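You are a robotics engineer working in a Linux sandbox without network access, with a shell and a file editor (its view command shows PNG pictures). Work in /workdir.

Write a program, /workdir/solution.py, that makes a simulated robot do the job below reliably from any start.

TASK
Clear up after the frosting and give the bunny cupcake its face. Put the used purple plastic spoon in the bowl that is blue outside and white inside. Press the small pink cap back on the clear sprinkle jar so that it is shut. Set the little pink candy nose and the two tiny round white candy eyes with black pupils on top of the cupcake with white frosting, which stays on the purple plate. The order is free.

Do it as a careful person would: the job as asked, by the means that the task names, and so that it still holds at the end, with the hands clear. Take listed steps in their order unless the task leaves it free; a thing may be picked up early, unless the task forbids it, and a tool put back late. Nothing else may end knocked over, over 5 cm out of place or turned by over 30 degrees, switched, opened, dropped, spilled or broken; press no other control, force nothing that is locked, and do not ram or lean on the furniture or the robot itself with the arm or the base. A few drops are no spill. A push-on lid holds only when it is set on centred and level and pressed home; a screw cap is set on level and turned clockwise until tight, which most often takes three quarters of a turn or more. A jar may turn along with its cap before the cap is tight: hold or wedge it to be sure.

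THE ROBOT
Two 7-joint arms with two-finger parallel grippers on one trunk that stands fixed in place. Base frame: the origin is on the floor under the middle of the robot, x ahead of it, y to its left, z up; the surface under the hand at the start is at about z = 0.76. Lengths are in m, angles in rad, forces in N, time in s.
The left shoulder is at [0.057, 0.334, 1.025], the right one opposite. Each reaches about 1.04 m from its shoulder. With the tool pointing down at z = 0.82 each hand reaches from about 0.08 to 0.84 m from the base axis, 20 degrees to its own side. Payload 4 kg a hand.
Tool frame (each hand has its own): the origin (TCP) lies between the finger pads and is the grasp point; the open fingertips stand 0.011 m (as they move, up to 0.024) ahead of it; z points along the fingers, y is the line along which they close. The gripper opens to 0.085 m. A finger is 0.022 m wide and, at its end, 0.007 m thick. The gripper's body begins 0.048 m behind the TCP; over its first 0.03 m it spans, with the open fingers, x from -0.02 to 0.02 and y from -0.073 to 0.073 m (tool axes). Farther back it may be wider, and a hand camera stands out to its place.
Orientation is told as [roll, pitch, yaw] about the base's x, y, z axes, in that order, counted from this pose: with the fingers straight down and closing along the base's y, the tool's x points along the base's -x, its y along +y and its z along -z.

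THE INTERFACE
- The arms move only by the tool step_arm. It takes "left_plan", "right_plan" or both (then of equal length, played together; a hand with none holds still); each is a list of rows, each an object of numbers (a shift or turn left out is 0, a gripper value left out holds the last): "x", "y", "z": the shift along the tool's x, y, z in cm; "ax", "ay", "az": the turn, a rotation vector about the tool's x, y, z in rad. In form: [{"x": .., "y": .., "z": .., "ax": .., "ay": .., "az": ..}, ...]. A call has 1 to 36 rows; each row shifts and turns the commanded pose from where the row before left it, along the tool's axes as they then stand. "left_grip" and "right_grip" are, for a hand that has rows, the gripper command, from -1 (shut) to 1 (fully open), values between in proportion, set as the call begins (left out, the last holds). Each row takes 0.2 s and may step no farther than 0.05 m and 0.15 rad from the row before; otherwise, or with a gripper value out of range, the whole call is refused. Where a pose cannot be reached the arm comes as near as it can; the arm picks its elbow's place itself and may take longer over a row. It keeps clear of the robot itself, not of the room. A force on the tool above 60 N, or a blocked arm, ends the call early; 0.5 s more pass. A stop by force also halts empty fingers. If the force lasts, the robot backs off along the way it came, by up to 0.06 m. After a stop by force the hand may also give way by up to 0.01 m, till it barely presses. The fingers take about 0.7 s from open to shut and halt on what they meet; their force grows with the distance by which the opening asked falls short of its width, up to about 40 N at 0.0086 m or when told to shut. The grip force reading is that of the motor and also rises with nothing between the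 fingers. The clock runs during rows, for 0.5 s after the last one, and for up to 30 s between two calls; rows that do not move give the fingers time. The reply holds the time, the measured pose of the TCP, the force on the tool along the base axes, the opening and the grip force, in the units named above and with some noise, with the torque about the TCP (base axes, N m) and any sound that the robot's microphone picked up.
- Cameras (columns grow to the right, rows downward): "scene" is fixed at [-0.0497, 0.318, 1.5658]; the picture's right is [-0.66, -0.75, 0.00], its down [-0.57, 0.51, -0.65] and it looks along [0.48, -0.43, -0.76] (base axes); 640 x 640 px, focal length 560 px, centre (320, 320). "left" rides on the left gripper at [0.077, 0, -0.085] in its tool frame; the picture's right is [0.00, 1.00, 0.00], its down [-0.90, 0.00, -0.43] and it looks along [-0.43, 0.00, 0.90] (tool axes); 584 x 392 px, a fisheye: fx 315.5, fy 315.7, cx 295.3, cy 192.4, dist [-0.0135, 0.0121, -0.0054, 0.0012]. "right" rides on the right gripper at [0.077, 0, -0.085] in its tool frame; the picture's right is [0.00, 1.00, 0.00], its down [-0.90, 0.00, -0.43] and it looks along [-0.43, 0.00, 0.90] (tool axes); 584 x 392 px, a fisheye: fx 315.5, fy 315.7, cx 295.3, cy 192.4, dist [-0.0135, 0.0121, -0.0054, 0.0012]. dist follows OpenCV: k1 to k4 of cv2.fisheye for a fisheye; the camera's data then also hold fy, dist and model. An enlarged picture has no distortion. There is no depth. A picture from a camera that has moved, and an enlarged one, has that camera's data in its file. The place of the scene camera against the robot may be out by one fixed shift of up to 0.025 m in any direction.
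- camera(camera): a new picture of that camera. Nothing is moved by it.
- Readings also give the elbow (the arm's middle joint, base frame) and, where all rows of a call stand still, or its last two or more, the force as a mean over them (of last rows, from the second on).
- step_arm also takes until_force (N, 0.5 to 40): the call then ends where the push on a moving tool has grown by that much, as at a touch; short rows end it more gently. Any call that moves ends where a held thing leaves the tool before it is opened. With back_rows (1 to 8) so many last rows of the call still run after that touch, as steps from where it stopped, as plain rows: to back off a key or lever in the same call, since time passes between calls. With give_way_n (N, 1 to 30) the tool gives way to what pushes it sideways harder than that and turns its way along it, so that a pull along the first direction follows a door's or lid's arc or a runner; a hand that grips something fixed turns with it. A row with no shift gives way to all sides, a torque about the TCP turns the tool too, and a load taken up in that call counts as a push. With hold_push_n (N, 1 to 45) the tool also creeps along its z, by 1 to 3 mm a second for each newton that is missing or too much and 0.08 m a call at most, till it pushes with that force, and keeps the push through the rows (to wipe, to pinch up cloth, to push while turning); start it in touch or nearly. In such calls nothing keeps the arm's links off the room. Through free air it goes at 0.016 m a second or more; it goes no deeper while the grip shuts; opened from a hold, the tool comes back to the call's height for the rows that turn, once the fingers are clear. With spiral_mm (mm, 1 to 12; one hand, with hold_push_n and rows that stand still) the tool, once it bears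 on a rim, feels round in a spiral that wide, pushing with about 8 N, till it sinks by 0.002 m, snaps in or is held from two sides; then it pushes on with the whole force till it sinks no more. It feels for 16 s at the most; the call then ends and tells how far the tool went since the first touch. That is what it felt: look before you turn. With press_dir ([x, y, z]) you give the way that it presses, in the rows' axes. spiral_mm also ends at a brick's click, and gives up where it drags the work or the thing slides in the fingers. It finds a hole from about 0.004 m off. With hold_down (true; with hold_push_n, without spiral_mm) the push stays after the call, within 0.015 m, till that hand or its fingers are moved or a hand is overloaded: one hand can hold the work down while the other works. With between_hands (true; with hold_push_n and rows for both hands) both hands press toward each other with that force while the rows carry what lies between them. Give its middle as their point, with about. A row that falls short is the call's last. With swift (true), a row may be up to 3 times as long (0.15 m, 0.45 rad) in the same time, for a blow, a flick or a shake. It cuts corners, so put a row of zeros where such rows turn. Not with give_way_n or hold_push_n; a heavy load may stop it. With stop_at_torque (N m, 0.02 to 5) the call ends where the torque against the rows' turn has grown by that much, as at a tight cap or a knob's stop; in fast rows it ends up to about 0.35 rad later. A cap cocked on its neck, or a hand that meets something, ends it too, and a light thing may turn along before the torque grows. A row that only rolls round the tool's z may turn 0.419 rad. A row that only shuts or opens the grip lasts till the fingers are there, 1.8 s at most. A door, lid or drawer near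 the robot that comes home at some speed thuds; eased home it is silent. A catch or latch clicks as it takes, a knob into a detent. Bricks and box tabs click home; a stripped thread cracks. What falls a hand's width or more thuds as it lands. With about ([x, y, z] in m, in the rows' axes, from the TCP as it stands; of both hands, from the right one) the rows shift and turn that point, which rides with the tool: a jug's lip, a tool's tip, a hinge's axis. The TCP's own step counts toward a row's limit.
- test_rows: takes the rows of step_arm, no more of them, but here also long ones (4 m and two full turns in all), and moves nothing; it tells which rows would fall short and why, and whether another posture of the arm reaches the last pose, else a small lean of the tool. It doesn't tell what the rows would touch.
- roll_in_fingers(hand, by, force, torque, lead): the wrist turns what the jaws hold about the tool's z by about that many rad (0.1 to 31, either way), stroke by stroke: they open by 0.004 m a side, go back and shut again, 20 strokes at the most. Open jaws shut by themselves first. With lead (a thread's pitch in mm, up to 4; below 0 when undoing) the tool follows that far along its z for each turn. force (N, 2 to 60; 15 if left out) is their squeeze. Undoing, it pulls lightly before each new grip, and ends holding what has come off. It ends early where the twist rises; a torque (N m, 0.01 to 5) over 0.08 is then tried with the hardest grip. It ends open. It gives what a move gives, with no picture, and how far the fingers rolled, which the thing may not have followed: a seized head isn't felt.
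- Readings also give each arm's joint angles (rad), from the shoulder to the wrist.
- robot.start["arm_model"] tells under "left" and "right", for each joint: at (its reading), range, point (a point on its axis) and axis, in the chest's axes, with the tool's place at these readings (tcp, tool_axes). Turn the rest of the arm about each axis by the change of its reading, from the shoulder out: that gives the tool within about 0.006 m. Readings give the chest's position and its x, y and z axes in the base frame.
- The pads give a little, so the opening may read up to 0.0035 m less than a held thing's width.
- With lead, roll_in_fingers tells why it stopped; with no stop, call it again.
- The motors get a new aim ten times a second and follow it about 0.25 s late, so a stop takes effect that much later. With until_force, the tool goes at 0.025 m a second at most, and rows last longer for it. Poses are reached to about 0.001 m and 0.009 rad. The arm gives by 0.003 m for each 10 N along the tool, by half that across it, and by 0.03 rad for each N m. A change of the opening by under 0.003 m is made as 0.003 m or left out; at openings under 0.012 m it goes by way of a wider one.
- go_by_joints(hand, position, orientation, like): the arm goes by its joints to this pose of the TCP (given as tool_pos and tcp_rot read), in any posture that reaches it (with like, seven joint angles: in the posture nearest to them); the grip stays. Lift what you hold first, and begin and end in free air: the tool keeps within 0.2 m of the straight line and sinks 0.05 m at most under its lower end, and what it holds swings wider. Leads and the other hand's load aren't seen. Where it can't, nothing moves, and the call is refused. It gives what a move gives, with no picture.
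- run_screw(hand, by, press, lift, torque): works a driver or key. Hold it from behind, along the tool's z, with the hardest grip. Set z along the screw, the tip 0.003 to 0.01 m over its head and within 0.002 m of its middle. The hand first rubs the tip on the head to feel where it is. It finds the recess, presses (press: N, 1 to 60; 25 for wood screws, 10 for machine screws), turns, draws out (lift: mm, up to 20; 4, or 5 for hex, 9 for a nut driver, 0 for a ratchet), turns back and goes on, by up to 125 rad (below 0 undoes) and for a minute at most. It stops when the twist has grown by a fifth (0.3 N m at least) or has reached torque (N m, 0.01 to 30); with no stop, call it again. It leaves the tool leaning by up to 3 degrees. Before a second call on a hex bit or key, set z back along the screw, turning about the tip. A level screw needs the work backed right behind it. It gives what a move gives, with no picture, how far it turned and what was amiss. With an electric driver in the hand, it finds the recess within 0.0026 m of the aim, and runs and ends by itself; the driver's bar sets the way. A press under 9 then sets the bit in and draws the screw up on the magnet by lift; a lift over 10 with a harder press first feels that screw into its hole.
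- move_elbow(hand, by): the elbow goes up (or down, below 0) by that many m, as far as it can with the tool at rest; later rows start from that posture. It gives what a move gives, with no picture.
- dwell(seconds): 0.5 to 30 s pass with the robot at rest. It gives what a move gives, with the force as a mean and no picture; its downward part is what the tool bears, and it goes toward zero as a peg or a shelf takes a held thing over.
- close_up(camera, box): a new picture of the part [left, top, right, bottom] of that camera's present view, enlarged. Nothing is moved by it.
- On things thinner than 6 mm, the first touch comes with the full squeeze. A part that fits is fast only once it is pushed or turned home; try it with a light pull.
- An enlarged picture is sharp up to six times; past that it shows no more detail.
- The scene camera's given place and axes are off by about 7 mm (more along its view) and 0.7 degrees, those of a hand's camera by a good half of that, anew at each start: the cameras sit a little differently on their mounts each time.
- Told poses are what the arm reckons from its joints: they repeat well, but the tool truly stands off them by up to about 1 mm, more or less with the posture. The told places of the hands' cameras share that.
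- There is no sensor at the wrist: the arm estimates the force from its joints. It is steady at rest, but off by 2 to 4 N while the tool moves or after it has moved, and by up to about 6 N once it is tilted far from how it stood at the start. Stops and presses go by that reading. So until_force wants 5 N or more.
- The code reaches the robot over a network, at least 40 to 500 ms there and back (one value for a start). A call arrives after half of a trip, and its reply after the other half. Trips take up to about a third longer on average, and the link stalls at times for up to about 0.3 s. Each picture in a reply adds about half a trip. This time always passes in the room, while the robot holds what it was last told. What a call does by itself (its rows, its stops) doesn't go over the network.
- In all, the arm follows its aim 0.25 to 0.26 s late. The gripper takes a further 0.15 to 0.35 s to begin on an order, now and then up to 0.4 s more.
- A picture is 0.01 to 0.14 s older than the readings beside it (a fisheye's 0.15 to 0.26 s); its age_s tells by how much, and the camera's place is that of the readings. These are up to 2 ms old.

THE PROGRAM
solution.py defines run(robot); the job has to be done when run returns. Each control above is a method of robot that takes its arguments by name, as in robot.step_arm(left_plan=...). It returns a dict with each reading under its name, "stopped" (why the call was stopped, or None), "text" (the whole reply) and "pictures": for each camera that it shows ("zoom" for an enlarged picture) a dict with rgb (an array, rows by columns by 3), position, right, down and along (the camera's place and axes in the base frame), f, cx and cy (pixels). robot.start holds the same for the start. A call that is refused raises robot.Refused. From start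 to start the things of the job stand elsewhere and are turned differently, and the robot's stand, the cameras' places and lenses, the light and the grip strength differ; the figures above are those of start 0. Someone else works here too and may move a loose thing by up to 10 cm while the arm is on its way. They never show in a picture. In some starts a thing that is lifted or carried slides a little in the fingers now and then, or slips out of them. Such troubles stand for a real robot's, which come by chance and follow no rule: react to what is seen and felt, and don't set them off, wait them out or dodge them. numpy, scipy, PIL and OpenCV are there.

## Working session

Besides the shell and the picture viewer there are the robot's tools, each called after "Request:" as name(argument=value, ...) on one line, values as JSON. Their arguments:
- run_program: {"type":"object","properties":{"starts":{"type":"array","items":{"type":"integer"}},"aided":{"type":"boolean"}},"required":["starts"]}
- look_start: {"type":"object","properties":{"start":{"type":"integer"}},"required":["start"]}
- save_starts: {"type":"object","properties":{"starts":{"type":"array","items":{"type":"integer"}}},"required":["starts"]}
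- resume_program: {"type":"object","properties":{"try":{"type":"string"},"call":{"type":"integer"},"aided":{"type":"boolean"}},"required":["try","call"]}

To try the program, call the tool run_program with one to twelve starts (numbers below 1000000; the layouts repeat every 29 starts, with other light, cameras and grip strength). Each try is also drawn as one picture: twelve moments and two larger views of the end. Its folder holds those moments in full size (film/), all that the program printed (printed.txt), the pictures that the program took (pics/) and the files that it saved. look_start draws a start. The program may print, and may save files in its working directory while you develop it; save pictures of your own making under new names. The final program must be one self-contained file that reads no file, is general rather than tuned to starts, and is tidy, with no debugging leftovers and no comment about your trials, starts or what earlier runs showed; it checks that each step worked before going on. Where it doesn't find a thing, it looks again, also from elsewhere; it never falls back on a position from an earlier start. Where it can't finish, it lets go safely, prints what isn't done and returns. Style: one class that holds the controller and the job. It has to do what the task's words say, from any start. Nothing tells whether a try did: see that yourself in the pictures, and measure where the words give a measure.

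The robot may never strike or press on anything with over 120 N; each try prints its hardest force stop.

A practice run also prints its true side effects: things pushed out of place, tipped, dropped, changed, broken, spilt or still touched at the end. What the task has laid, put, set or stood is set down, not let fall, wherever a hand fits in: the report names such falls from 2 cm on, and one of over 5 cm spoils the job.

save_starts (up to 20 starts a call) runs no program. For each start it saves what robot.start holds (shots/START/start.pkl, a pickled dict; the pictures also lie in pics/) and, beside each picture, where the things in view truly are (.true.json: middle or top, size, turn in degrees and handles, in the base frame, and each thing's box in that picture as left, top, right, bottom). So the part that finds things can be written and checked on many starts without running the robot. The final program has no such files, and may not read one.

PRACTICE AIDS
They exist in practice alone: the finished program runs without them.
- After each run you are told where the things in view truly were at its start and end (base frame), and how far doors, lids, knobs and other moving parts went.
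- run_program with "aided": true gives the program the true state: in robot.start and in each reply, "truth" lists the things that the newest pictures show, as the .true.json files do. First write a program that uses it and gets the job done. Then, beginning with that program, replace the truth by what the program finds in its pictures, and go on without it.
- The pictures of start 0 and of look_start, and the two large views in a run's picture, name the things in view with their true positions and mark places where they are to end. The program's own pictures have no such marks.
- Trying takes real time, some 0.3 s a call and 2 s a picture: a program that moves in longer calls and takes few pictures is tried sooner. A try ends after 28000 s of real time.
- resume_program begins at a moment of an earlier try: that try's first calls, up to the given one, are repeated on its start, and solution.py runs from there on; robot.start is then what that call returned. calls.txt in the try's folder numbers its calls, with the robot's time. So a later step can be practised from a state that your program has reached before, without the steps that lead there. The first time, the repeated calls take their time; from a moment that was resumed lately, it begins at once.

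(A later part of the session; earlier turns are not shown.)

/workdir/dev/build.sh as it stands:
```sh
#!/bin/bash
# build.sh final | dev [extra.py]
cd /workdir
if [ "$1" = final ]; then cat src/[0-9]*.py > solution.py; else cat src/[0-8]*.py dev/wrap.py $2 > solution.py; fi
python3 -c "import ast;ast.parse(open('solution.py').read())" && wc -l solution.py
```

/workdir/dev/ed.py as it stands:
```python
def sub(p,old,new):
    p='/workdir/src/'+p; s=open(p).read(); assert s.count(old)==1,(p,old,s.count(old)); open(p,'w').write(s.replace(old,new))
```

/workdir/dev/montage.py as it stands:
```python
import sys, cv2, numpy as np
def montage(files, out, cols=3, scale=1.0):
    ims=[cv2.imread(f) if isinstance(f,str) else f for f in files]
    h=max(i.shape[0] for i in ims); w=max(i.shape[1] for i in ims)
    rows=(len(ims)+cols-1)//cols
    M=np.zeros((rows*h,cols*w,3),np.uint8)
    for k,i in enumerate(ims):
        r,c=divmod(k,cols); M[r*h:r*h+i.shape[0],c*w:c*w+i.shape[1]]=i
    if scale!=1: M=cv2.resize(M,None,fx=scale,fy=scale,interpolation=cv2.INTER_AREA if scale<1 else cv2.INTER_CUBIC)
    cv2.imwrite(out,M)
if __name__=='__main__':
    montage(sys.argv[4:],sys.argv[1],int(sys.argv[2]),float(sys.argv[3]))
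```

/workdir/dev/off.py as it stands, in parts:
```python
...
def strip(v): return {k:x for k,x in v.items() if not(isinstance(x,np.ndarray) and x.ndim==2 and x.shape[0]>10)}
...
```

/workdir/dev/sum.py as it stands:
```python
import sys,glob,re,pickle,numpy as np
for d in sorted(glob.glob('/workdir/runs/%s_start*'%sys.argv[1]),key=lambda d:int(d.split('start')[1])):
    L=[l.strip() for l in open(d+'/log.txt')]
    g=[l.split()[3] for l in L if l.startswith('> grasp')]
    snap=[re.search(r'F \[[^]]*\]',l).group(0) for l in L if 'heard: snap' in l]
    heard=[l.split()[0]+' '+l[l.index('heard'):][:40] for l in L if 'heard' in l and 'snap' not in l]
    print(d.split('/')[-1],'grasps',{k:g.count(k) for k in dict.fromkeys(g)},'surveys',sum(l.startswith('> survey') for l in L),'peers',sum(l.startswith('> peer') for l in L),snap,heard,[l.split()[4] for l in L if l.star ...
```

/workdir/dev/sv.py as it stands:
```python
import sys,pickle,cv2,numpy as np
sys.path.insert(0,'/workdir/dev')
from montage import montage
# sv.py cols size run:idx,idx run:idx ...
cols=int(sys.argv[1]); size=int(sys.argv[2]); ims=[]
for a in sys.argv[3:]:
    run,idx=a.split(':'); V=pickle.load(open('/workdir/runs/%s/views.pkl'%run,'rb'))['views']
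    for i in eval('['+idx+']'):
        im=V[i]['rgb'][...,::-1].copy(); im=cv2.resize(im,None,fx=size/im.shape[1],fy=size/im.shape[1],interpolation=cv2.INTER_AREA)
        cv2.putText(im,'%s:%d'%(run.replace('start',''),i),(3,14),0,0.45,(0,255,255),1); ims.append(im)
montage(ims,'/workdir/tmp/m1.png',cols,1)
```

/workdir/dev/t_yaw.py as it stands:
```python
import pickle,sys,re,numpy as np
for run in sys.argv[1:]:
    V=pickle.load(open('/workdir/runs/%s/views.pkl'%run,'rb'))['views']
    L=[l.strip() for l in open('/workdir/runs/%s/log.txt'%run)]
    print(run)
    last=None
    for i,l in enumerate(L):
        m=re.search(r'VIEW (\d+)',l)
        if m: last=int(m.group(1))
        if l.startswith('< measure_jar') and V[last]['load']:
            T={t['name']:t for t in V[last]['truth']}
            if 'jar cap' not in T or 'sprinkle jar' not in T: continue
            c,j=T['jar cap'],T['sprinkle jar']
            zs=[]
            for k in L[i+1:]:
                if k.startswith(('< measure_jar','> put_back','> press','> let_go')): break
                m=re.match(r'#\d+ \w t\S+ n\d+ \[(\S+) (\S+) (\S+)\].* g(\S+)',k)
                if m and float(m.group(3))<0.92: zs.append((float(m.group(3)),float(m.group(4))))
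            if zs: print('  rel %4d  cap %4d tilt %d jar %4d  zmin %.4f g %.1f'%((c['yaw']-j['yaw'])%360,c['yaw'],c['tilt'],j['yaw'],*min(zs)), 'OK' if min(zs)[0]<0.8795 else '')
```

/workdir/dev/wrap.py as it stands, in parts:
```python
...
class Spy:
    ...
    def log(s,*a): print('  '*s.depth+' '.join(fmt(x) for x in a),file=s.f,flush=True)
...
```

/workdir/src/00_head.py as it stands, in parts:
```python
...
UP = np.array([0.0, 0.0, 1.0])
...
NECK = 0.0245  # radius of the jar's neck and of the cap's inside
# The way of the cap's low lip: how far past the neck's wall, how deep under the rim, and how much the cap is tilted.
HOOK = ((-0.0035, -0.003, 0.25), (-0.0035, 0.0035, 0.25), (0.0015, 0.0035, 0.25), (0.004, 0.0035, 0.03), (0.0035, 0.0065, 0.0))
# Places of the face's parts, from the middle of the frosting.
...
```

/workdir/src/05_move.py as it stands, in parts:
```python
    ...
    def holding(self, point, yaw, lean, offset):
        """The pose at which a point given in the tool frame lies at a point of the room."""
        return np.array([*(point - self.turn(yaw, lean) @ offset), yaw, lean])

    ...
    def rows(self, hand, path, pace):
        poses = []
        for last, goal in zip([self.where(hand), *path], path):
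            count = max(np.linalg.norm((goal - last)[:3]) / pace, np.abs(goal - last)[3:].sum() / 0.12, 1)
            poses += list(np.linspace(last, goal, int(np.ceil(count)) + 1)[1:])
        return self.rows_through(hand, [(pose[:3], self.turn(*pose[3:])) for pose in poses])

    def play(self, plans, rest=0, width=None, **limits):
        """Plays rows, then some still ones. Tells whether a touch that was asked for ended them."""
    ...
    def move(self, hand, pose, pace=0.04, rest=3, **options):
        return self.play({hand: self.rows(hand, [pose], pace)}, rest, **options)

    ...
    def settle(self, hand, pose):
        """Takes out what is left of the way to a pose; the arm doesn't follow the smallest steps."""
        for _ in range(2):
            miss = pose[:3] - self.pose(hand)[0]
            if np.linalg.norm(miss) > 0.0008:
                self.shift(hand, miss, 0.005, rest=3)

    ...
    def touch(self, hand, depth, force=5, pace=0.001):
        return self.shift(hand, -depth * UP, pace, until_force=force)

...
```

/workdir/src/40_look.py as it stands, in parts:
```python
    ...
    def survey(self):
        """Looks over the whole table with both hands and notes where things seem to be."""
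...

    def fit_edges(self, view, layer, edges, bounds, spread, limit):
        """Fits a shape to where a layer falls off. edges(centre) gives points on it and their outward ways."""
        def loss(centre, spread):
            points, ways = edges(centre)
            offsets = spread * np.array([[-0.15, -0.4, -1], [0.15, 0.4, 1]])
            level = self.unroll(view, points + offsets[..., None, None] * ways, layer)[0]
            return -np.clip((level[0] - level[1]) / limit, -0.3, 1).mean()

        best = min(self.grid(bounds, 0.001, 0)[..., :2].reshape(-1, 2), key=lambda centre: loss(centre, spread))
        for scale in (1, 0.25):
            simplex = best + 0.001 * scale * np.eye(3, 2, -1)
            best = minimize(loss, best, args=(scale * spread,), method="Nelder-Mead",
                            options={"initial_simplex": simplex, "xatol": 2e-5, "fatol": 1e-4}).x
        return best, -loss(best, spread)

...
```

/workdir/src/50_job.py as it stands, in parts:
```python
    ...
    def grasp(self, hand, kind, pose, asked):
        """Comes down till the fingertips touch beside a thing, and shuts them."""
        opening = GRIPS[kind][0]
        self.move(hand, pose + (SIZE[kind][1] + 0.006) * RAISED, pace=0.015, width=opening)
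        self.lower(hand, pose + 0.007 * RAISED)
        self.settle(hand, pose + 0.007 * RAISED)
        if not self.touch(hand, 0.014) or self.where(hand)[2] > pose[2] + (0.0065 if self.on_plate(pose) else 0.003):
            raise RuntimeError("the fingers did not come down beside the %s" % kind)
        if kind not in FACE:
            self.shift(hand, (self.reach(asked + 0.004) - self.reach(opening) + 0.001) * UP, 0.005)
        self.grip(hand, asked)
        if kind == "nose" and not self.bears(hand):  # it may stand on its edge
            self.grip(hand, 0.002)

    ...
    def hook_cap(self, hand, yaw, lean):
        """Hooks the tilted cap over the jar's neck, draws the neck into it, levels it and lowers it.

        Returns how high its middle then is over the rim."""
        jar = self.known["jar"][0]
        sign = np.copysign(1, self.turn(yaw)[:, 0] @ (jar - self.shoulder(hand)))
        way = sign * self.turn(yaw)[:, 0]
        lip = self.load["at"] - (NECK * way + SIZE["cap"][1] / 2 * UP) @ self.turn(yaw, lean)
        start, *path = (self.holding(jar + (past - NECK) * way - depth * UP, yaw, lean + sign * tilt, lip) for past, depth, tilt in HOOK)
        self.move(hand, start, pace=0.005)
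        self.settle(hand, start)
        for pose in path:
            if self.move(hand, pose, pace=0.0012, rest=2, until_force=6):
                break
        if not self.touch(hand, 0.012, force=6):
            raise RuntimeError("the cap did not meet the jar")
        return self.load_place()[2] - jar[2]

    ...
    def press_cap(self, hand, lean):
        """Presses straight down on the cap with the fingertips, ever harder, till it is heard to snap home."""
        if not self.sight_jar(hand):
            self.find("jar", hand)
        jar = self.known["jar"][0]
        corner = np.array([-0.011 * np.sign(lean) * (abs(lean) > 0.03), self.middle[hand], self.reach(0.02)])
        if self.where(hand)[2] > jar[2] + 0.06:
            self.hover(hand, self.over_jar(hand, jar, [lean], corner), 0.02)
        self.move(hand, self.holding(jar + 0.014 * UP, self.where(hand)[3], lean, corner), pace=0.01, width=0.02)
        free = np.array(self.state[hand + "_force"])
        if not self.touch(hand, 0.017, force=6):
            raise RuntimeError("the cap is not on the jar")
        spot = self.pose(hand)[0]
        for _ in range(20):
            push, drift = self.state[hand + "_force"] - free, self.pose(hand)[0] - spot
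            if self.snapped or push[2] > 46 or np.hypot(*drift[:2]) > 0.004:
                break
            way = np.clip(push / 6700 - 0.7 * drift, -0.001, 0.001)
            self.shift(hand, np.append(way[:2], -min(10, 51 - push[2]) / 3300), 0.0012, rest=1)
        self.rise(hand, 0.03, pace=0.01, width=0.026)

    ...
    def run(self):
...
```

```bash
cd /workdir/dev; python3 sum.py 024; cat > seg.py <<'EOF'
import re,sys
# seg.py run start_pattern end_pattern [width] [which]
L=[re.sub(r"(left|right) joints allow a turn about the tool.s z of: \[[^]]*\]","",l).strip() for l in open('/workdir/runs/%s/log.txt'%sys.argv[1])]
on=False; n=-1; w=int(sys.argv[4]) if len(sys.argv)>4 else 140
which=[int(x) for x in sys.argv[5].split(',')] if len(sys.argv)>5 else None
prev=None
for l in L:
    if not on and re.search(sys.argv[2],l): on=True; n+=1; show=which is None or n in which; show and print('----',n)
    elif on and re.search(sys.argv[3],l): on=False; show and print(l[:w])
    if on and show and l!=prev and 'fit_edges' not in l: print(l.replace('the force on the tool changed by as much as was asked','TOUCH').replace(' (left hand)','').replace(' (right hand)','')[:w])
    prev=l
EOF
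python3 seg.py 024_start13 '^> set_cap' '^> (add_candy|shut_jar)' 125
```

```text
024_start4 grasps {'cap': 1, 'nose': 1, 'eye': 4, 'spoon': 1} surveys 1 peers 12 ['F [-2.9, 1.6, 21.6]'] [] []
024_start8 grasps {'cap': 2, 'nose': 1, 'eye': 2, 'spoon': 2} surveys 1 peers 17 ['F [-3.4, -1.9, 16.2]'] [] []
024_start13 grasps {'cap': 2, 'nose': 1, 'eye': 4, 'spoon': 1} surveys 1 peers 15 ['F [-3.0, 2.3, 17.1]'] [] []
024_start39 grasps {'cap': 1, 'nose': 1, 'eye': 3, 'spoon': 1} surveys 1 peers 12 ['F [-1.9, 1.1, 15.7]'] [] []
---- 0
> set_cap left
< best_pose [0.7412 0.0781 0.9028 1.9874 0.1330] cpu0.1
#40 l t91.2 n29 [0.7404 0.0787 0.9069] F [0.8, -0.4, -0.4] w 0.0529 g18.4
#41 l t92.9 n4 [0.7419 0.0780 0.9029] F [0.6, 1.2, -0.1] w 0.0529 g18.5
#42 VIEW 19
< measure_jar [0.7407 0.0749 0.8640] ERR[jar] mm [-1.3  0.9] z 0.812 tilt 0 cpu0.1
> check_load
< measure_cap [0.7421 0.0755 0.8861] ERR[cap] mm [-1.9  0.5] z 0.886 tilt 0 cpu0.1
> hook_cap left 1.9874 0.1330
#43 l t95.9 n6 [0.7356 0.0862 0.8938] F [-0.3, -1.6, 0.0] w 0.0529 g18.1
#44 l t97.7 n4 [0.7372 0.0862 0.8929] F [-0.5, -1.5, 0.4] w 0.0529 g18.7
#45 l t99.3 n4 [0.7373 0.0861 0.8942] F [-0.9, -1.2, 0.3] w 0.0529 g18.5
#46 l t101.8 n8 [0.7362 0.0857 0.8865] F [0.5, -0.2, -0.3] w 0.0529 g18.3
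#47 l t104.1 n7 [0.7381 0.0825 0.8870] F [0.0, -0.4, -0.4] w 0.0529 g18.4
#48 l t107.2 n11 [0.7421 0.0732 0.8861] F [-1.8, -0.2, 4.5] w 0.0529 g19.4
#49 l t110.2 n8 [0.7440 0.0751 0.8826] F [0.4, 0.7, 5.1] w 0.0522 g19.7
#50 l t112.6 n12 [0.7430 0.0745 0.8825] F [0.1, 0.1, -0.2] w 0.0514 g20.1 stopped in row 8: TOUCH; the commanded pose now li
#51 l t114.0 n3 [0.7421 0.0740 0.8895] F [-0.4, -0.6, -1.9] w 0.0514 g19.7
#52 l t116.1 n6 [0.7404 0.0777 0.9032] F [-0.1, 0.9, 0.0] w 0.0514 g20.1
!! RuntimeError the cap did not go over the jar's neck
> recover
> put_back [0.3812 0.1428 0.7818 1.2134 0.1330]
#53 l t122.7 n28 [0.3812 0.1439 0.8495] F [0.1, 1.0, 1.1] w 0.0514 g19.4
#54 l t126.8 n16 [0.3808 0.1436 0.7882] F [-0.3, 0.0, 1.2] w 0.0514 g19.6
#55 l t129.1 n7 [0.3812 0.1435 0.7834] F [-0.8, 0.3, 5.6] w 0.0514 g19.6
> lose
> let_go left 0.0680 0.0200
#56 l t131.6 n4 [0.3812 0.1433 0.7834] F [0.2, -0.2, 0.6] w 0.0684 g0.1
#57 l t133.7 n6 [0.3810 0.1432 0.8014] F [-0.3, 0.2, 0.5] w 0.0684 g0.0
> let_go left 0.0764 0.1036
#58 l t135.8 n4 [0.3809 0.1432 0.8013] F [-0.3, 0.4, 0.6] w 0.0762 g0.1
#59 l t139.5 n14 [0.3810 0.1434 0.9043] F [-0.5, -0.4, 1.3] w 0.0762 g0.1
> shut_jar
---- 1
> set_cap left
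< best_pose [0.7413 0.0737 0.9029 2.7805 0.1340] cpu0.1
#77 l t178.1 n25 [0.7420 0.0739 0.9042] F [-0.8, -0.5, -0.2] w 0.0522 g19.1
#78 VIEW 27
< measure_jar [0.7419 0.0708 0.8640] ERR[jar] mm [-1.1 -0.2] z 0.812 tilt 0 cpu0.1
> check_load
< measure_cap [0.7432 0.0725 0.8873] ERR[cap] mm [-1.8 -0.5] z 0.888 tilt 0 cpu0.1
> hook_cap left 3.0405 0.1340
#79 l t181.4 n8 [0.7307 0.0726 0.8946] F [0.9, 1.4, -0.3] w 0.0522 g18.4
#80 l t184.1 n9 [0.7304 0.0726 0.8862] F [-0.2, 0.5, 0.1] w 0.0522 g18.9
#81 l t186.3 n7 [0.7358 0.0731 0.8872] F [0.4, 0.8, -1.5] w 0.0522 g19.1
#82 l t189.2 n10 [0.7445 0.0709 0.8851] F [-0.3, -0.2, 2.8] w 0.0522 g19.0
#83 l t191.5 n7 [0.7445 0.0700 0.8851] F [-0.6, 1.0, -0.3] w 0.0522 g19.1 stopped in row 7: TOUCH; the commanded pose now li
#84 l t193.8 n12 [0.7451 0.0698 0.8850] F [-0.6, 0.9, -0.7] w 0.0522 g18.7 stopped in row 7: TOUCH; the commanded pose now li
#85 l t195.3 n3 [0.7447 0.0700 0.8931] F [-0.2, 1.4, -1.0] w 0.0522 g18.8
#86 l t197.4 n6 [0.7401 0.0725 0.9026] F [0.1, 1.2, -0.4] w 0.0522 g18.8
#87 VIEW 28
< measure_jar [0.7445 0.0708 0.8640] ERR[jar] mm [-1.5 -0.2] z 0.812 tilt 0 cpu0.1
> check_load
< measure_cap [0.7421 0.0715 0.8857] ERR[cap] mm [-0.9 -0.5] z 0.886 tilt 1 cpu0.1
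> hook_cap left 2.9105 0.1340
#88 l t200.6 n7 [0.7331 0.0737 0.8938] F [0.4, 0.3, -1.6] w 0.0522 g19.2
#89 l t203.0 n8 [0.7338 0.0742 0.8872] F [0.7, 1.1, -1.2] w 0.0522 g18.9
#90 l t205.1 n6 [0.7374 0.0738 0.8876] F [0.7, 0.8, -1.4] w 0.0522 g19.0
#91 l t208.2 n11 [0.7454 0.0703 0.8826] F [-0.9, 0.3, 0.5] w 0.0522 g19.4
#92 l t210.1 n5 [0.7464 0.0722 0.8791] F [-0.3, -0.3, 0.6] w 0.0522 g18.6
#93 l t212.4 n12 [0.7470 0.0714 0.8791] F [-0.3, 0.4, 1.6] w 0.0522 g18.8 stopped in row 7: TOUCH; the commanded pose now li
> lose
> let_go left 0.0680 0.0270
#94 l t214.5 n4 [0.7471 0.0714 0.8792] F [-0.2, 0.6, 0.4] w 0.0684 g0.0
#95 l t216.5 n6 [0.7463 0.0712 0.9060] F [-1.2, -0.1, -0.6] w 0.0684 g0.0
> press_cap left 0.1300
#96 VIEW 29
< measure_jar [0.7488 0.0703 0.8640] ERR[jar] mm [-1.2 -0.7] z 0.812 tilt 0 cpu0.1
#97 l t219.2 n5 [0.7563 0.0695 0.9032] F [-0.9, 0.4, -0.7] w 0.0204 g0.0
#98 l t223.5 n17 [0.7577 0.0692 0.8922] F [-1.9, 1.3, 4.9] w 0.0204 g0.0
!! RuntimeError the cap is not on the jar
> recover
> let_go left 0.0284 0.0128
#99 l t226.0 n4 [0.7575 0.0692 0.8925] F [-0.5, 0.6, -1.8] w 0.0285 g0.0
#100 l t227.9 n5 [0.7569 0.0697 0.8983] F [-0.9, 1.2, -0.5] w 0.0285 g0.1
> shut_jar
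```

```bash
cd /workdir/dev; python3 seg.py 024_start8 '^> set_cap' '^> (add_candy|shut_jar)' 125; python3 seg.py 024_start8 '^> pick \w+ spoon' '^> (bring|recover)' 125
```

```text
---- 0
> set_cap left
< best_pose [0.5443 0.3036 0.9017 1.5939 -0.0020] cpu0.1
#39 l t71.8 n23 [0.5436 0.3048 0.9037] F [2.4, 0.4, 1.9] w 0.0536 g19.2
#40 VIEW 19
< measure_jar [0.5432 0.3037 0.8640] ERR[jar] mm [-0.8  0.7] z 0.812 tilt 0 cpu0.1
> check_load
< measure_cap [0.5430 0.3039 0.8880] ERR[cap] mm [-1.  -0.1] z 0.888 tilt 0 cpu0.1
> hook_cap left 1.5939 -0.0020
#41 l t74.0 n6 [0.5433 0.3141 0.8935] F [2.1, -0.3, 0.9] w 0.0536 g18.5
#42 l t76.2 n8 [0.5434 0.3135 0.8860] F [0.8, -3.0, 1.6] w 0.0536 g19.2
#43 l t77.9 n6 [0.5435 0.3090 0.8859] F [0.6, 0.5, 2.1] w 0.0536 g19.4
#44 l t80.5 n10 [0.5440 0.3008 0.8849] F [-2.4, -0.1, 6.9] w 0.0536 g19.6
#45 l t82.6 n8 [0.5449 0.3019 0.8808] F [-0.3, 1.5, 9.7] w 0.0539 g17.3
#46 l t85.6 n12 [0.5455 0.3018 0.8702] F [0.1, 1.7, 10.9] w 0.0536 g16.1
!! RuntimeError the cap did not meet the jar
> recover
> put_back [0.4297 0.1411 0.7807 1.5710 -0.0020]
#47 l t90.8 n23 [0.4271 0.1405 0.8315] F [-0.9, -0.5, 2.6] w 0.0536 g16.3
#48 l t93.8 n12 [0.4308 0.1417 0.7861] F [-0.6, -0.1, 2.2] w 0.0536 g16.1
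#49 l t95.8 n7 [0.4308 0.1413 0.7803] F [2.6, -0.3, 4.2] w 0.0536 g15.5
> lose
> let_go left 0.0680 0.0200
#50 l t97.8 n4 [0.4308 0.1414 0.7794] F [2.8, -1.0, 0.8] w 0.0685 g0.0
#51 l t99.6 n6 [0.4306 0.1416 0.7998] F [-1.1, -0.4, 0.2] w 0.0685 g0.1
> let_go left 0.0765 0.1052
#52 l t101.4 n4 [0.4306 0.1416 0.7998] F [-0.9, -0.3, 0.2] w 0.0763 g0.1
#53 l t104.8 n14 [0.4298 0.1408 0.9056] F [-0.6, -0.6, 1.4] w 0.0769 g0.1
> shut_jar
---- 1
> set_cap left
< best_pose [0.5360 0.2990 0.9017 1.5831 -0.0050] cpu0.1
#71 l t135.3 n23 [0.5356 0.2995 0.9033] F [-1.1, 1.4, 2.0] w 0.0536 g19.2
#72 VIEW 27
< measure_jar [0.5351 0.3006 0.8640] ERR[jar] mm [-0.9  0.6] z 0.812 tilt 0 cpu0.1
> check_load
< measure_cap [0.5347 0.3000 0.8876] ERR[cap] mm [-1.3  2. ] z 0.888 tilt 0 cpu0.1
> hook_cap left 1.8431 -0.0050
#73 l t137.8 n8 [0.5341 0.3097 0.8935] F [0.1, -0.6, 1.0] w 0.0536 g19.3
#74 l t140.0 n8 [0.5335 0.3093 0.8869] F [0.6, -1.9, 2.1] w 0.0536 g19.2
#75 l t142.0 n7 [0.5344 0.3054 0.8866] F [1.7, 0.8, 1.8] w 0.0536 g18.8
#76 l t144.7 n11 [0.5369 0.2971 0.8811] F [-1.1, -1.1, 2.1] w 0.0536 g19.6
#77 l t146.3 n5 [0.5367 0.2964 0.8785] F [0.2, -1.0, 2.3] w 0.0536 g18.9
#78 l t148.0 n12 [0.5372 0.2967 0.8776] F [-1.9, -1.5, 3.1] w 0.0536 g18.8 stopped in row 6: TOUCH; the commanded pose now li
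> lose
> let_go left 0.0680 0.0270
#79 l t149.7 n4 [0.5372 0.2967 0.8776] F [-1.6, -1.4, 2.7] w 0.0688 g0.1
#80 l t151.5 n6 [0.5364 0.2964 0.9044] F [-0.6, -0.7, 1.5] w 0.0688 g0.1
> press_cap left 0.0000
#81 VIEW 28
< measure_jar [0.5361 0.2959 0.8640] ERR[jar] mm [-0.9 -0.1] z 0.812 tilt 0 cpu0.1
#82 l t153.2 n4 [0.5374 0.2960 0.9021] F [-1.1, -1.6, 2.4] w 0.0201 g0.1
#83 l t157.1 n17 [0.5382 0.2962 0.8914] F [-2.0, 1.2, 3.9] w 0.0201 g0.0 stopped in row 16: TOUCH; the commanded pose now l
#84 l t158.4 n4 [0.5379 0.2963 0.8911] F [-2.8, 1.3, 8.6] w 0.0201 g0.1
#85 l t159.8 n4 [0.5379 0.2963 0.8909] F [-2.8, 0.9, 13.7] w 0.0201 g0.1
#86 l t161.2 n4 [0.5376 0.2964 0.8900] F [-3.4, -1.9, 16.2] w 0.0205 g1.3 heard: snap
#87 l t163.1 n7 [0.5372 0.2972 0.9124] F [0.0, 0.7, 2.6] w 0.0264 g0.1
> add_candy nose
---- 0
> pick right spoon [0.4304 -0.4231 0.7650]
< best_pose [0.4302 -0.4228 0.7837 3.6396 0.0000] cpu0.1
#158 r t297.7 n11 [0.4305 -0.4222 0.8545] F [0.8, 0.8, 1.1] w 0.0605 g0.1
> measure right spoon [0.4304 -0.4231 0.7650]
#159 VIEW 53
< measure [0.4308 -0.4233 0.7650] ERR[spoon] mm [0.8 0.7] z 0.766 tilt 0 cpu0.1
> grasp right spoon [0.4307 -0.4230 0.7837 3.6396 0.0000] 0.0030
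#160 r t299.8 n7 [0.4305 -0.4228 0.8014] F [-0.1, 0.4, 1.7] w 0.0285 g0.1
#161 r t301.6 n6 [0.4308 -0.4233 0.7908] F [0.2, 0.8, 2.4] w 0.0285 g0.1
#162 r t304.0 n14 [0.4310 -0.4227 0.7836] F [-0.9, -0.5, 2.8] w 0.0285 g0.0 stopped in row 9: TOUCH; the commanded pose now l
#163 r t304.7 n1 [0.4309 -0.4229 0.7847] F [-0.7, -0.5, 1.8] w 0.0285 g0.0
#164 r t306.7 n4 [0.4309 -0.4229 0.7848] F [-0.6, -0.5, 1.8] w 0.0028 g0.1
#165 r t308.5 n6 [0.4305 -0.4229 0.7989] F [0.4, 0.3, -1.0] w 0.0028 g0.1
> check_load
> lose
!! RuntimeError the spoon is not between the fingers
> recover
---- 1
> pick right spoon [0.4914 -0.3453 0.7650]
< best_pose [0.4912 -0.3451 0.7837 3.6998 0.0000] cpu0.1
#174 r t332.3 n22 [0.4908 -0.3461 0.8590] F [0.0, -1.0, 1.7] w 0.0595 g0.1
#175 r t333.8 n5 [0.4910 -0.3444 0.8538] F [0.3, -1.2, 2.6] w 0.0595 g0.1
> measure right spoon [0.4914 -0.3453 0.7650]
#176 VIEW 57
< measure [0.4930 -0.3461 0.7650] ERR[spoon] mm [1.  0.9] z 0.766 tilt 0 cpu0.1
> grasp right spoon [0.4928 -0.3458 0.7837 3.6998 0.0000] 0.0030
#177 r t336.0 n7 [0.4932 -0.3454 0.8016] F [0.6, 1.3, 2.3] w 0.0276 g0.1
#178 r t337.8 n6 [0.4929 -0.3462 0.7907] F [1.0, 0.5, 2.3] w 0.0276 g0.1
#179 r t340.5 n14 [0.4927 -0.3463 0.7836] F [-0.3, 0.2, 3.1] w 0.0276 g0.2 stopped in row 11: TOUCH; the commanded pose now
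#180 r t341.2 n1 [0.4932 -0.3461 0.7850] F [-0.2, -0.2, 2.3] w 0.0276 g0.0
#181 r t343.2 n4 [0.4933 -0.3461 0.7851] F [-0.2, -0.3, 2.3] w 0.0143 g26.9
#182 r t344.9 n6 [0.4927 -0.3464 0.7990] F [0.6, 0.5, -1.3] w 0.0143 g27.1
> check_load
> bring_over right bowl 0.0750
```

```bash
cd /workdir/dev; python3 t_yaw.py 024_start13 024_start8 024_start4 024_start39; grep -h -A1 "^ *#\(98\|99\|100\) " ../runs/024_start13/log.txt | cut -c1-260; python3 - <<'EOF'
from ed import sub
sub('50_job.py','''        start, *path = (self.holding(jar + (past - NECK) * way - depth * UP, yaw, lean + sign * tilt, lip) for past, depth, tilt in HOOK)
        self.move(hand, start, pace=0.005)
        self.settle(hand, start)
        for pose in path:
            if self.move(hand, pose, pace=0.0012, rest=2, until_force=6):
                break
        if not self.touch(hand, 0.012, force=6):
            raise RuntimeError("the cap did not meet the jar")
''','''        start, behind, hooked, level, down = (self.holding(jar + (past - NECK) * way - depth * UP, yaw, lean + sign * tilt, lip)
                                              for past, depth, tilt in HOOK)
        self.move(hand, start, pace=0.005)
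        self.settle(hand, start)
        for pose in (behind, hooked):
            self.move(hand, pose, pace=0.0012, rest=2, until_force=6)
        if not self.play({hand: self.rows(hand, [level, level, down], 0.0012)}, until_force=6):
            raise RuntimeError("the cap did not meet the jar")
''')
sub('00_head.py','(0.004, 0.0035, 0.03), (0.0035, 0.0065, 0.0))','(0.004, 0.0035, 0.02), (0.0035, 0.019, 0.0))')
sub('50_job.py','if not self.touch(hand, 0.017, force=6):','if not self.touch(hand, 0.024, force=6):')
sub('50_job.py','if not self.touch(hand, 0.014) or','if not self.touch(hand, 0.02) or')
EOF
python3 seg.py 024_start4 '^> pick \w+ eye' '^> (bring|recover)' 110 0
```

```text
024_start13
  rel   44  cap  135 tilt 0 jar   91  zmin 0.8825 g 20.1 
  rel  357  cap   84 tilt 0 jar   87  zmin 0.8850 g 18.7 
  rel   11  cap   99 tilt 1 jar   88  zmin 0.8791 g 18.6 OK
024_start8
  rel  287  cap   91 tilt 0 jar  164  zmin 0.8702 g 16.1 OK
  rel  291  cap   93 tilt 0 jar  162  zmin 0.8776 g 18.8 OK
024_start4
  rel  175  cap   90 tilt 0 jar  -85  zmin 0.8773 g 17.8 OK
024_start39
  rel  144  cap   90 tilt 0 jar  -54  zmin 0.8778 g 17.2 OK
    #98 l t223.5 n17 [0.7577 0.0692 0.8922] F [-1.9, 1.3, 4.9] w 0.0204 g0.0
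    !! RuntimeError the cap is not on the jar
--
    #99 l t226.0 n4 [0.7575 0.0692 0.8925] F [-0.5, 0.6, -1.8] w 0.0285 g0.0
    #100 l t227.9 n5 [0.7569 0.0697 0.8983] F [-0.9, 1.2, -0.5] w 0.0285 g0.1
> shut_jar
---- 0
> pick left eye [0.5755 0.2446 0.7620]
< best_pose [0.5749 0.2460 0.7863 2.4792 0.2800] cpu0.2
#88 l t199.6 n17 [0.5746 0.2457 0.9063] F [1.9, -0.8, -1.1] w 0.0173 g0.1
#89 l t204.6 n21 [0.5752 0.2457 0.8200] F [2.5, -0.6, -0.9] w 0.0173 g0.2
> measure left eye [0.5755 0.2446 0.7620]
#90 VIEW 31
< candies ([0.5751 0.2436 0.7620]) ERR[eye] mm [-0.9 -0.4] z 0.762 tilt 0 cpu0.0
< measure [0.5751 0.2436 0.7620] ERR[eye] mm [-0.9 -0.4] z 0.762 tilt 0 cpu0.2
> grasp left eye [0.5745 0.2450 0.7863 2.4792 0.2800] 0.0078
#91 l t207.1 n5 [0.5744 0.2453 0.7962] F [1.1, -0.2, -0.5] w 0.0173 g0.0
#92 l t208.7 n4 [0.5751 0.2454 0.7930] F [1.1, -1.5, -2.4] w 0.0173 g0.1
#93 l t211.3 n14 [0.5749 0.2450 0.7863] F [0.3, 0.3, -0.1] w 0.0173 g0.0 stopped in row 9: TOUCH; the commande
#94 l t213.3 n4 [0.5749 0.2450 0.7864] F [0.9, 0.6, -0.1] w 0.0084 g0.0
#95 l t216.2 n10 [0.5747 0.2451 0.8189] F [-0.7, 0.1, -1.2] w 0.0084 g0.1
> measure left eye [0.5751 0.2436 0.7620]
#96 VIEW 32
< candies ([0.5754 0.2435 0.7620]) ERR[eye] mm [-0.6 -0.5] z 0.762 tilt 0 cpu0.0
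< measure [0.5754 0.2435 0.7620] ERR[eye] mm [-0.6 -0.5] z 0.762 tilt 0 cpu0.2
> lose
> grasp left eye [0.5749 0.2449 0.7863 2.4792 0.2800] 0.0077
#97 l t218.7 n5 [0.5751 0.2448 0.7964] F [0.9, -1.0, -2.4] w 0.0175 g0.1
#98 l t220.3 n4 [0.5751 0.2449 0.7934] F [0.6, 0.1, 0.1] w 0.0175 g0.1
#99 l t223.4 n14 [0.5748 0.2449 0.7862] F [0.8, -0.3, -0.5] w 0.0175 g0.1 stopped in row 11: TOUCH; the comman
#100 l t225.6 n4 [0.5748 0.2449 0.7862] F [0.8, -0.2, -0.8] w 0.0072 g0.0
#101 l t228.4 n10 [0.5751 0.2447 0.8185] F [0.2, -0.8, -1.0] w 0.0072 g0.0
> measure left eye [0.5754 0.2435 0.7620]
#102 VIEW 33
< candies ([0.5754 0.2435 0.7620]) ERR[eye] mm [-0.6 -0.5] z 0.762 tilt 0 cpu0.0
< measure [0.5754 0.2435 0.7620] ERR[eye] mm [-0.6 -0.5] z 0.762 tilt 0 cpu0.2
> lose
> grasp left eye [0.5748 0.2449 0.7863 2.4792 0.2800] 0.0076
#103 l t230.9 n5 [0.5746 0.2450 0.7967] F [0.9, -1.7, -1.3] w 0.0185 g0.0
#104 l t232.5 n4 [0.5747 0.2451 0.7935] F [1.8, -0.7, -2.4] w 0.0185 g0.0
#105 l t235.2 n14 [0.5750 0.2448 0.7863] F [-0.9, -0.5, 1.1] w 0.0185 g0.0 stopped in row 9: TOUCH; the comman
#106 l t237.2 n4 [0.5751 0.2448 0.7864] F [-0.5, -0.8, 0.6] w 0.0072 g0.8
#107 l t240.0 n10 [0.5752 0.2452 0.8190] F [1.6, -0.5, -0.2] w 0.0072 g0.8
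> measure left eye [0.5754 0.2435 0.7620]
#108 VIEW 34
< candies () cpu0.0
< measure None  cpu0.2
> check_load
> bring_over left cupcake 0.0180
```

```bash
cd /workdir/dev; cat > x_res.py <<'EOF'

def MAIN(job):
    job.survey(); job.finished|={'cap','spoon'}; job.known['nose'].insert(0,np.array([0.2587,-0.0479,0.85])); job.run()
EOF
./build.sh dev dev/x_res.py
```

```text
1326 solution.py
```

Request:
resume_program(try="016_start39", call=96, aided=true)

```text
start 39: the program ran to its end; ended at 390 s after 116 calls; force stops 0; side effects: none; picture: runs/025_start39/film.png
truly, at the start (base frame, m): plastic spoon middle [0.337, -0.48, 0.766], turned 8.0 degrees; cereal bowl middle [0.391, -0.308, 0.794], turned -71.0 degrees; sprinkle jar middle [0.615, 0.179, 0.812], turned -54.0 degrees; frosted cupcake middle [0.302, -0.042, 0.789]; jar cap middle [0.38, 0.24, 0.765], turned 90.0 degrees; sugar bunny ear middle [0.342, -0.1, 0.765], turned 114.0 degrees; sugar bunny ear middle [0.354, -0.073, 0.765], turned 98.0 degrees; golden syrup bottle flip lid middle [0.57, 0.5, 0.931], turned to -0.0 degrees (shut 0.0, open 150.0); liquorice whisker middle [0.278, -0.104, 0.764], turned 150.0 degrees; plastic plate middle [0.3, -0.061, 0.77], turned 93.0 degrees; plastic spoon middle [0.36, 0.414, 0.766], turned -174.0 degrees; liquorice whisker middle [0.266, -0.079, 0.764], turned 120.0 degrees; liquorice whisker middle [0.245, -0.055, 0.764], turned 90.0 degrees; plastic plate middle [0.645, -0.201, 0.77], turned 86.0 degrees; sugar bunny ear middle [0.648, -0.239, 0.765], turned -100.0 degrees; turntable platter middle [0.615, -0.43, 0.823], turned to 0.0 degrees (shut 0.0, open 360.0)
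truly, at the end (base frame, m): plastic spoon middle [0.337, -0.48, 0.766], turned 8.0 degrees; cereal bowl middle [0.391, -0.308, 0.794], turned -71.0 degrees; sprinkle jar middle [0.615, 0.179, 0.812], turned -54.0 degrees; candy nose middle [0.34, -0.03, 0.811], turned 42.0 degrees; frosted cupcake middle [0.321, -0.035, 0.789]; candy eye middle [0.323, -0.019, 0.812], turned 74.0 degrees; candy eye middle [0.326, -0.053, 0.813], turned -25.0 degrees; golden syrup bottle flip lid middle [0.57, 0.5, 0.931], turned to -0.0 degrees (shut 0.0, open 150.0); plastic spoon middle [0.36, 0.414, 0.766], turned -174.0 degrees; plain cupcake in a blue case middle [0.34, 0.654, 0.801]; golden syrup bottle middle [0.57, 0.5, 0.843], turned 110.0 degrees; turntable platter middle [0.615, -0.43, 0.823], turned to 0.0 degrees (shut 0.0, open 360.0); cooling rack middle [0.45, 0.69, 0.769], turned 180.0 degrees; plain cupcake in a yellow case middle [0.56, 0.651, 0.802]; plain cupcake in a pink case middle [0.45, 0.73, 0.801]; cake turntable middle [0.615, -0.43, 0.786], turned 90.0 degrees
truly, parts that move: golden syrup bottle flip lid turns from 0 (shut) to 150 (open) degrees: -0 at the start, -0 to -0 on the way, -0 at the end; turntable platter turns from 0 (shut) to 360 (open) degrees: 0 at the start, 0 to 0 on the way, 0 at the end
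At the nose: the nose has been moved
At the nose: the nose has been moved
```

```bash
cd /workdir/dev; python3 seg.py 025_start39 '^> add_candy nose' '^> (add_candy eye)' 135 | grep -v "^> measure\|^< amount" | head -120
```

```text
---- 0
> add_candy nose
> read_face right
> find cupcake right
> peer right cupcake [0.3038 -0.0437 0.8020] 0.0000
#20 l t207.3 n22 [0.3609 0.4796 1.0416] F [0.9, 0.3, -1.5] w 0.0200 g0.0
#21 r t214.2 n26 [0.2824 -0.0046 0.8701] F [0.6, 2.2, 2.8] w 0.0853 g0.0
#22 VIEW 12
< measure [0.3025 -0.0441 0.8020] ERR[cupcake] mm [ 0.5 -2.1] z 0.789 tilt None cpu0.0
#23 VIEW 13
< candies () cpu0.1
< candies () cpu0.0
< read_face None {'nose': 0, 'eye': 0} cpu0.6
> search_plate right nose
#24 r t217.2 n9 [0.2630 -0.0990 0.8803] F [-0.1, 0.7, 1.7] w 0.0853 g0.1
#25 VIEW 14
< candies ([0.2702 -0.0594 0.7655]) ERR[nose] mm [-1.8 -1.4] z 0.765 tilt 180 cpu0.2
> uncover right [0.2702 -0.0594 0.7655]
< best_pose [0.2501 -0.0690 0.8063 3.5851 0.0000] cpu0.1
#26 r t222.1 n19 [0.2495 -0.0691 0.8424] F [0.9, 0.1, 3.5] w 0.0195 g0.0
#27 r t224.8 n11 [0.2510 -0.0688 0.8063] F [-0.3, 0.7, 3.2] w 0.0195 g0.1
#28 r t229.0 n18 [0.2817 -0.0546 0.8059] F [-2.3, -0.1, 3.3] w 0.0195 g0.1
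#29 r t229.9 n2 [0.2745 -0.0578 0.8061] F [-0.3, 3.0, 2.7] w 0.0195 g0.1
#30 r t231.7 n6 [0.2738 -0.0574 0.8517] F [-1.1, 1.0, -0.7] w 0.0195 g0.1
> read_face right
> find cupcake right
> peer right cupcake [0.3244 -0.0337 0.8020] 0.0000
#31 r t233.5 n6 [0.2846 -0.0532 0.8695] F [-2.0, -0.7, 1.2] w 0.0853 g0.1
#32 VIEW 15
< measure [0.3203 -0.0371 0.8020] ERR[cupcake] mm [ 1.3 -2.1] z 0.789 tilt None cpu0.0
#33 VIEW 16
< candies ([0.2926 -0.0500 0.8120]) ERR[nose] mm [20.6  8. ] z 0.765 tilt 180 cpu0.1
< candies () cpu0.0
< read_face None {'nose': 1, 'eye': 0} cpu0.6
> find nose
> peer right nose [0.2702 -0.0594 0.7655] 0.0000
#34 r t236.5 n8 [0.2340 -0.0765 0.9202] F [0.6, 0.3, 1.6] w 0.0203 g0.1
#35 VIEW 17
#36 VIEW 18
< candies ([0.2710 -0.0602 0.7625]) ERR[nose] mm [-1.  -2.2] z 0.765 tilt 180 cpu0.0
< measure [0.2710 -0.0602 0.7625] ERR[nose] mm [-1.  -2.2] z 0.765 tilt 180 cpu0.2
> pick right nose [0.2710 -0.0602 0.7625]
< best_pose [0.2707 -0.0597 0.7842 3.6501 0.0000] cpu0.2
#37 r t239.4 n8 [0.2703 -0.0599 0.8670] F [-0.3, 0.5, 2.3] w 0.0203 g0.0
#38 r t242.5 n13 [0.2708 -0.0594 0.8169] F [0.0, 0.3, 2.9] w 0.0203 g0.1
#39 VIEW 19
< candies () cpu0.0
< measure None  cpu0.2
!! RuntimeError the nose has been moved
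> recover
> let_go right 0.0283 0.0881
#40 r t244.5 n4 [0.2708 -0.0594 0.8169] F [-0.8, -0.6, 1.6] w 0.0283 g0.1
#41 r t247.5 n12 [0.2712 -0.0592 0.9051] F [-1.8, 1.6, 0.6] w 0.0283 g0.0
> add_candy eye
---- 1
> add_candy nose
> find nose
> peer right nose [0.2710 -0.0602 0.7625] 0.0000
#64 l t294.1 n24 [0.3609 0.4792 1.0415] F [-0.5, -0.9, -1.8] w 0.0853 g0.1
#65 r t299.1 n22 [0.2315 -0.0604 0.9204] F [-1.1, 0.7, 2.0] w 0.0203 g0.1
#66 VIEW 27
#67 VIEW 28
< candies ([0.2711 -0.0600 0.7625]) ERR[nose] mm [-0.9 -2. ] z 0.765 tilt 180 cpu0.0
< measure [0.2711 -0.0600 0.7625] ERR[nose] mm [-0.9 -2. ] z 0.765 tilt 180 cpu0.2
> pick right nose [0.2711 -0.0600 0.7625]
< best_pose [0.2711 -0.0594 0.7842 3.1522 0.0000] cpu0.2
#68 r t302.1 n8 [0.2705 -0.0599 0.8547] F [1.0, 1.8, 3.0] w 0.0203 g0.0
#69 r t304.8 n11 [0.2715 -0.0587 0.8175] F [-1.9, 1.0, 2.4] w 0.0203 g0.0
#70 VIEW 29
< candies ([0.2683 -0.0611 0.7625]) ERR[nose] mm [-3.7 -3.1] z 0.765 tilt 180 cpu0.0
< measure None  cpu0.2
!! RuntimeError the nose has been moved
> recover
> let_go right 0.0283 0.0875
#71 r t306.6 n4 [0.2715 -0.0586 0.8176] F [-1.8, 2.2, 1.1] w 0.0283 g0.0
#72 r t309.5 n12 [0.2717 -0.0583 0.9047] F [0.2, 2.2, -0.2] w 0.0283 g0.0
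> add_candy nose
> find nose
> peer right nose [0.2711 -0.0600 0.7625] 1.2000
#73 r t313.4 n16 [0.2572 -0.0978 0.9203] F [-0.1, -0.5, 1.2] w 0.0203 g0.0
#74 VIEW 30
#75 VIEW 31
< candies ([0.2717 -0.0601 0.7625]) ERR[nose] mm [-0.3 -2.1] z 0.765 tilt 180 cpu0.0
< measure [0.2717 -0.0601 0.7625] ERR[nose] mm [-0.3 -2.1] z 0.765 tilt 180 cpu0.2
> pick right nose [0.2717 -0.0601 0.7625]
< best_pose [0.2712 -0.0599 0.7842 4.3460 0.0000] cpu0.2
#76 r t316.2 n8 [0.2711 -0.0604 0.8671] F [-1.1, 2.0, 1.5] w 0.0203 g0.1
#77 r t319.4 n13 [0.2719 -0.0597 0.8173] F [-1.9, 2.5, 1.8] w 0.0203 g0.0
#78 VIEW 32
< candies ([0.2712 -0.0616 0.7625]) ERR[nose] mm [-0.8 -3.6] z 0.765 tilt 180 cpu0.0
< measure [0.2712 -0.0616 0.7625] ERR[nose] mm [-0.8 -3.6] z 0.765 tilt 180 cpu0.2
> grasp right nose [0.2707 -0.0614 0.7842 4.3460 0.0000] 0.0060
#79 r t321.2 n5 [0.2698 -0.0613 0.7955] F [-0.7, 1.5, 3.3] w 0.0203 g0.0
#80 r t322.5 n4 [0.2714 -0.0613 0.7910] F [-3.0, -0.6, 4.8] w 0.0203 g0.1
#81 r t324.8 n20 [0.2712 -0.0613 0.7868] F [-0.8, 1.5, 3.0] w 0.0203 g0.0 stopped in row 8: TOUCH; the commanded pose now l
#82 r t326.9 n4 [0.2707 -0.0615 0.7871] F [-0.3, 1.7, 1.6] w 0.0112 g18.3
#83 r t329.5 n10 [0.2711 -0.0610 0.8193] F [-0.9, -0.1, -1.2] w 0.0112 g18.2
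> check_load
> bring_over right cupcake 0.0180
< best_pose [0.3391 -0.0356 0.8396 4.1907 0.0020] cpu0.1
#84 r t332.2 n10 [0.3391 -0.0363 0.8701] F [-1.8, 1.6, 3.5] w 0.0112 g17.4
#85 r t334.0 n6 [0.3389 -0.0357 0.8581] F [-2.0, 1.8, 3.9] w 0.0112 g17.8
#86 VIEW 33
< measure [0.3205 -0.0342 0.8020] ERR[cupcake] mm [-0.5  0.8] z 0.789 tilt None cpu0.1
> check_load
#87 r t336.1 n7 [0.3390 -0.0350 0.8391] F [0.8, -0.6, 3.7] w 0.0112 g18.0
> lose
> let_go right 0.0172 0.0200
#88 r t337.8 n4 [0.3391 -0.0350 0.8392] F [0.7, -0.8, 3.6] w 0.0172 g0.0
#89 r t339.6 n6 [0.3397 -0.0353 0.8595] F [-0.6, -0.6, -0.6] w 0.0172 g0.0
> read_face right
> find cupcake right
> peer right cupcake [0.3185 -0.0358 0.8020] 1.2000
#90 r t343.4 n16 [0.2736 -0.0295 0.8700] F [0.0, 1.2, 3.1] w 0.0853 g0.0
#91 VIEW 34
< measure [0.3217 -0.0372 0.8020] ERR[cupcake] mm [ 0.7 -2.2] z 0.789 tilt None cpu0.0
#92 VIEW 35
< candies ([0.3401 -0.0324 0.8120]) ERR[nose] mm [ 0.1 -2.4] z 0.811 tilt 165 cpu0.1
< candies ([0.3253 -0.0554 0.8120]) ERR[eye] mm [ 0.3 -1.4] z 0.813 tilt 4 cpu0.0
< read_face None {'nose': 1, 'eye': 1} cpu0.6
```

```bash
cd /workdir/dev; python3 sv.py 3 380 025_start39:14,16,19,29,32,35
```

```text
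(no output)
```

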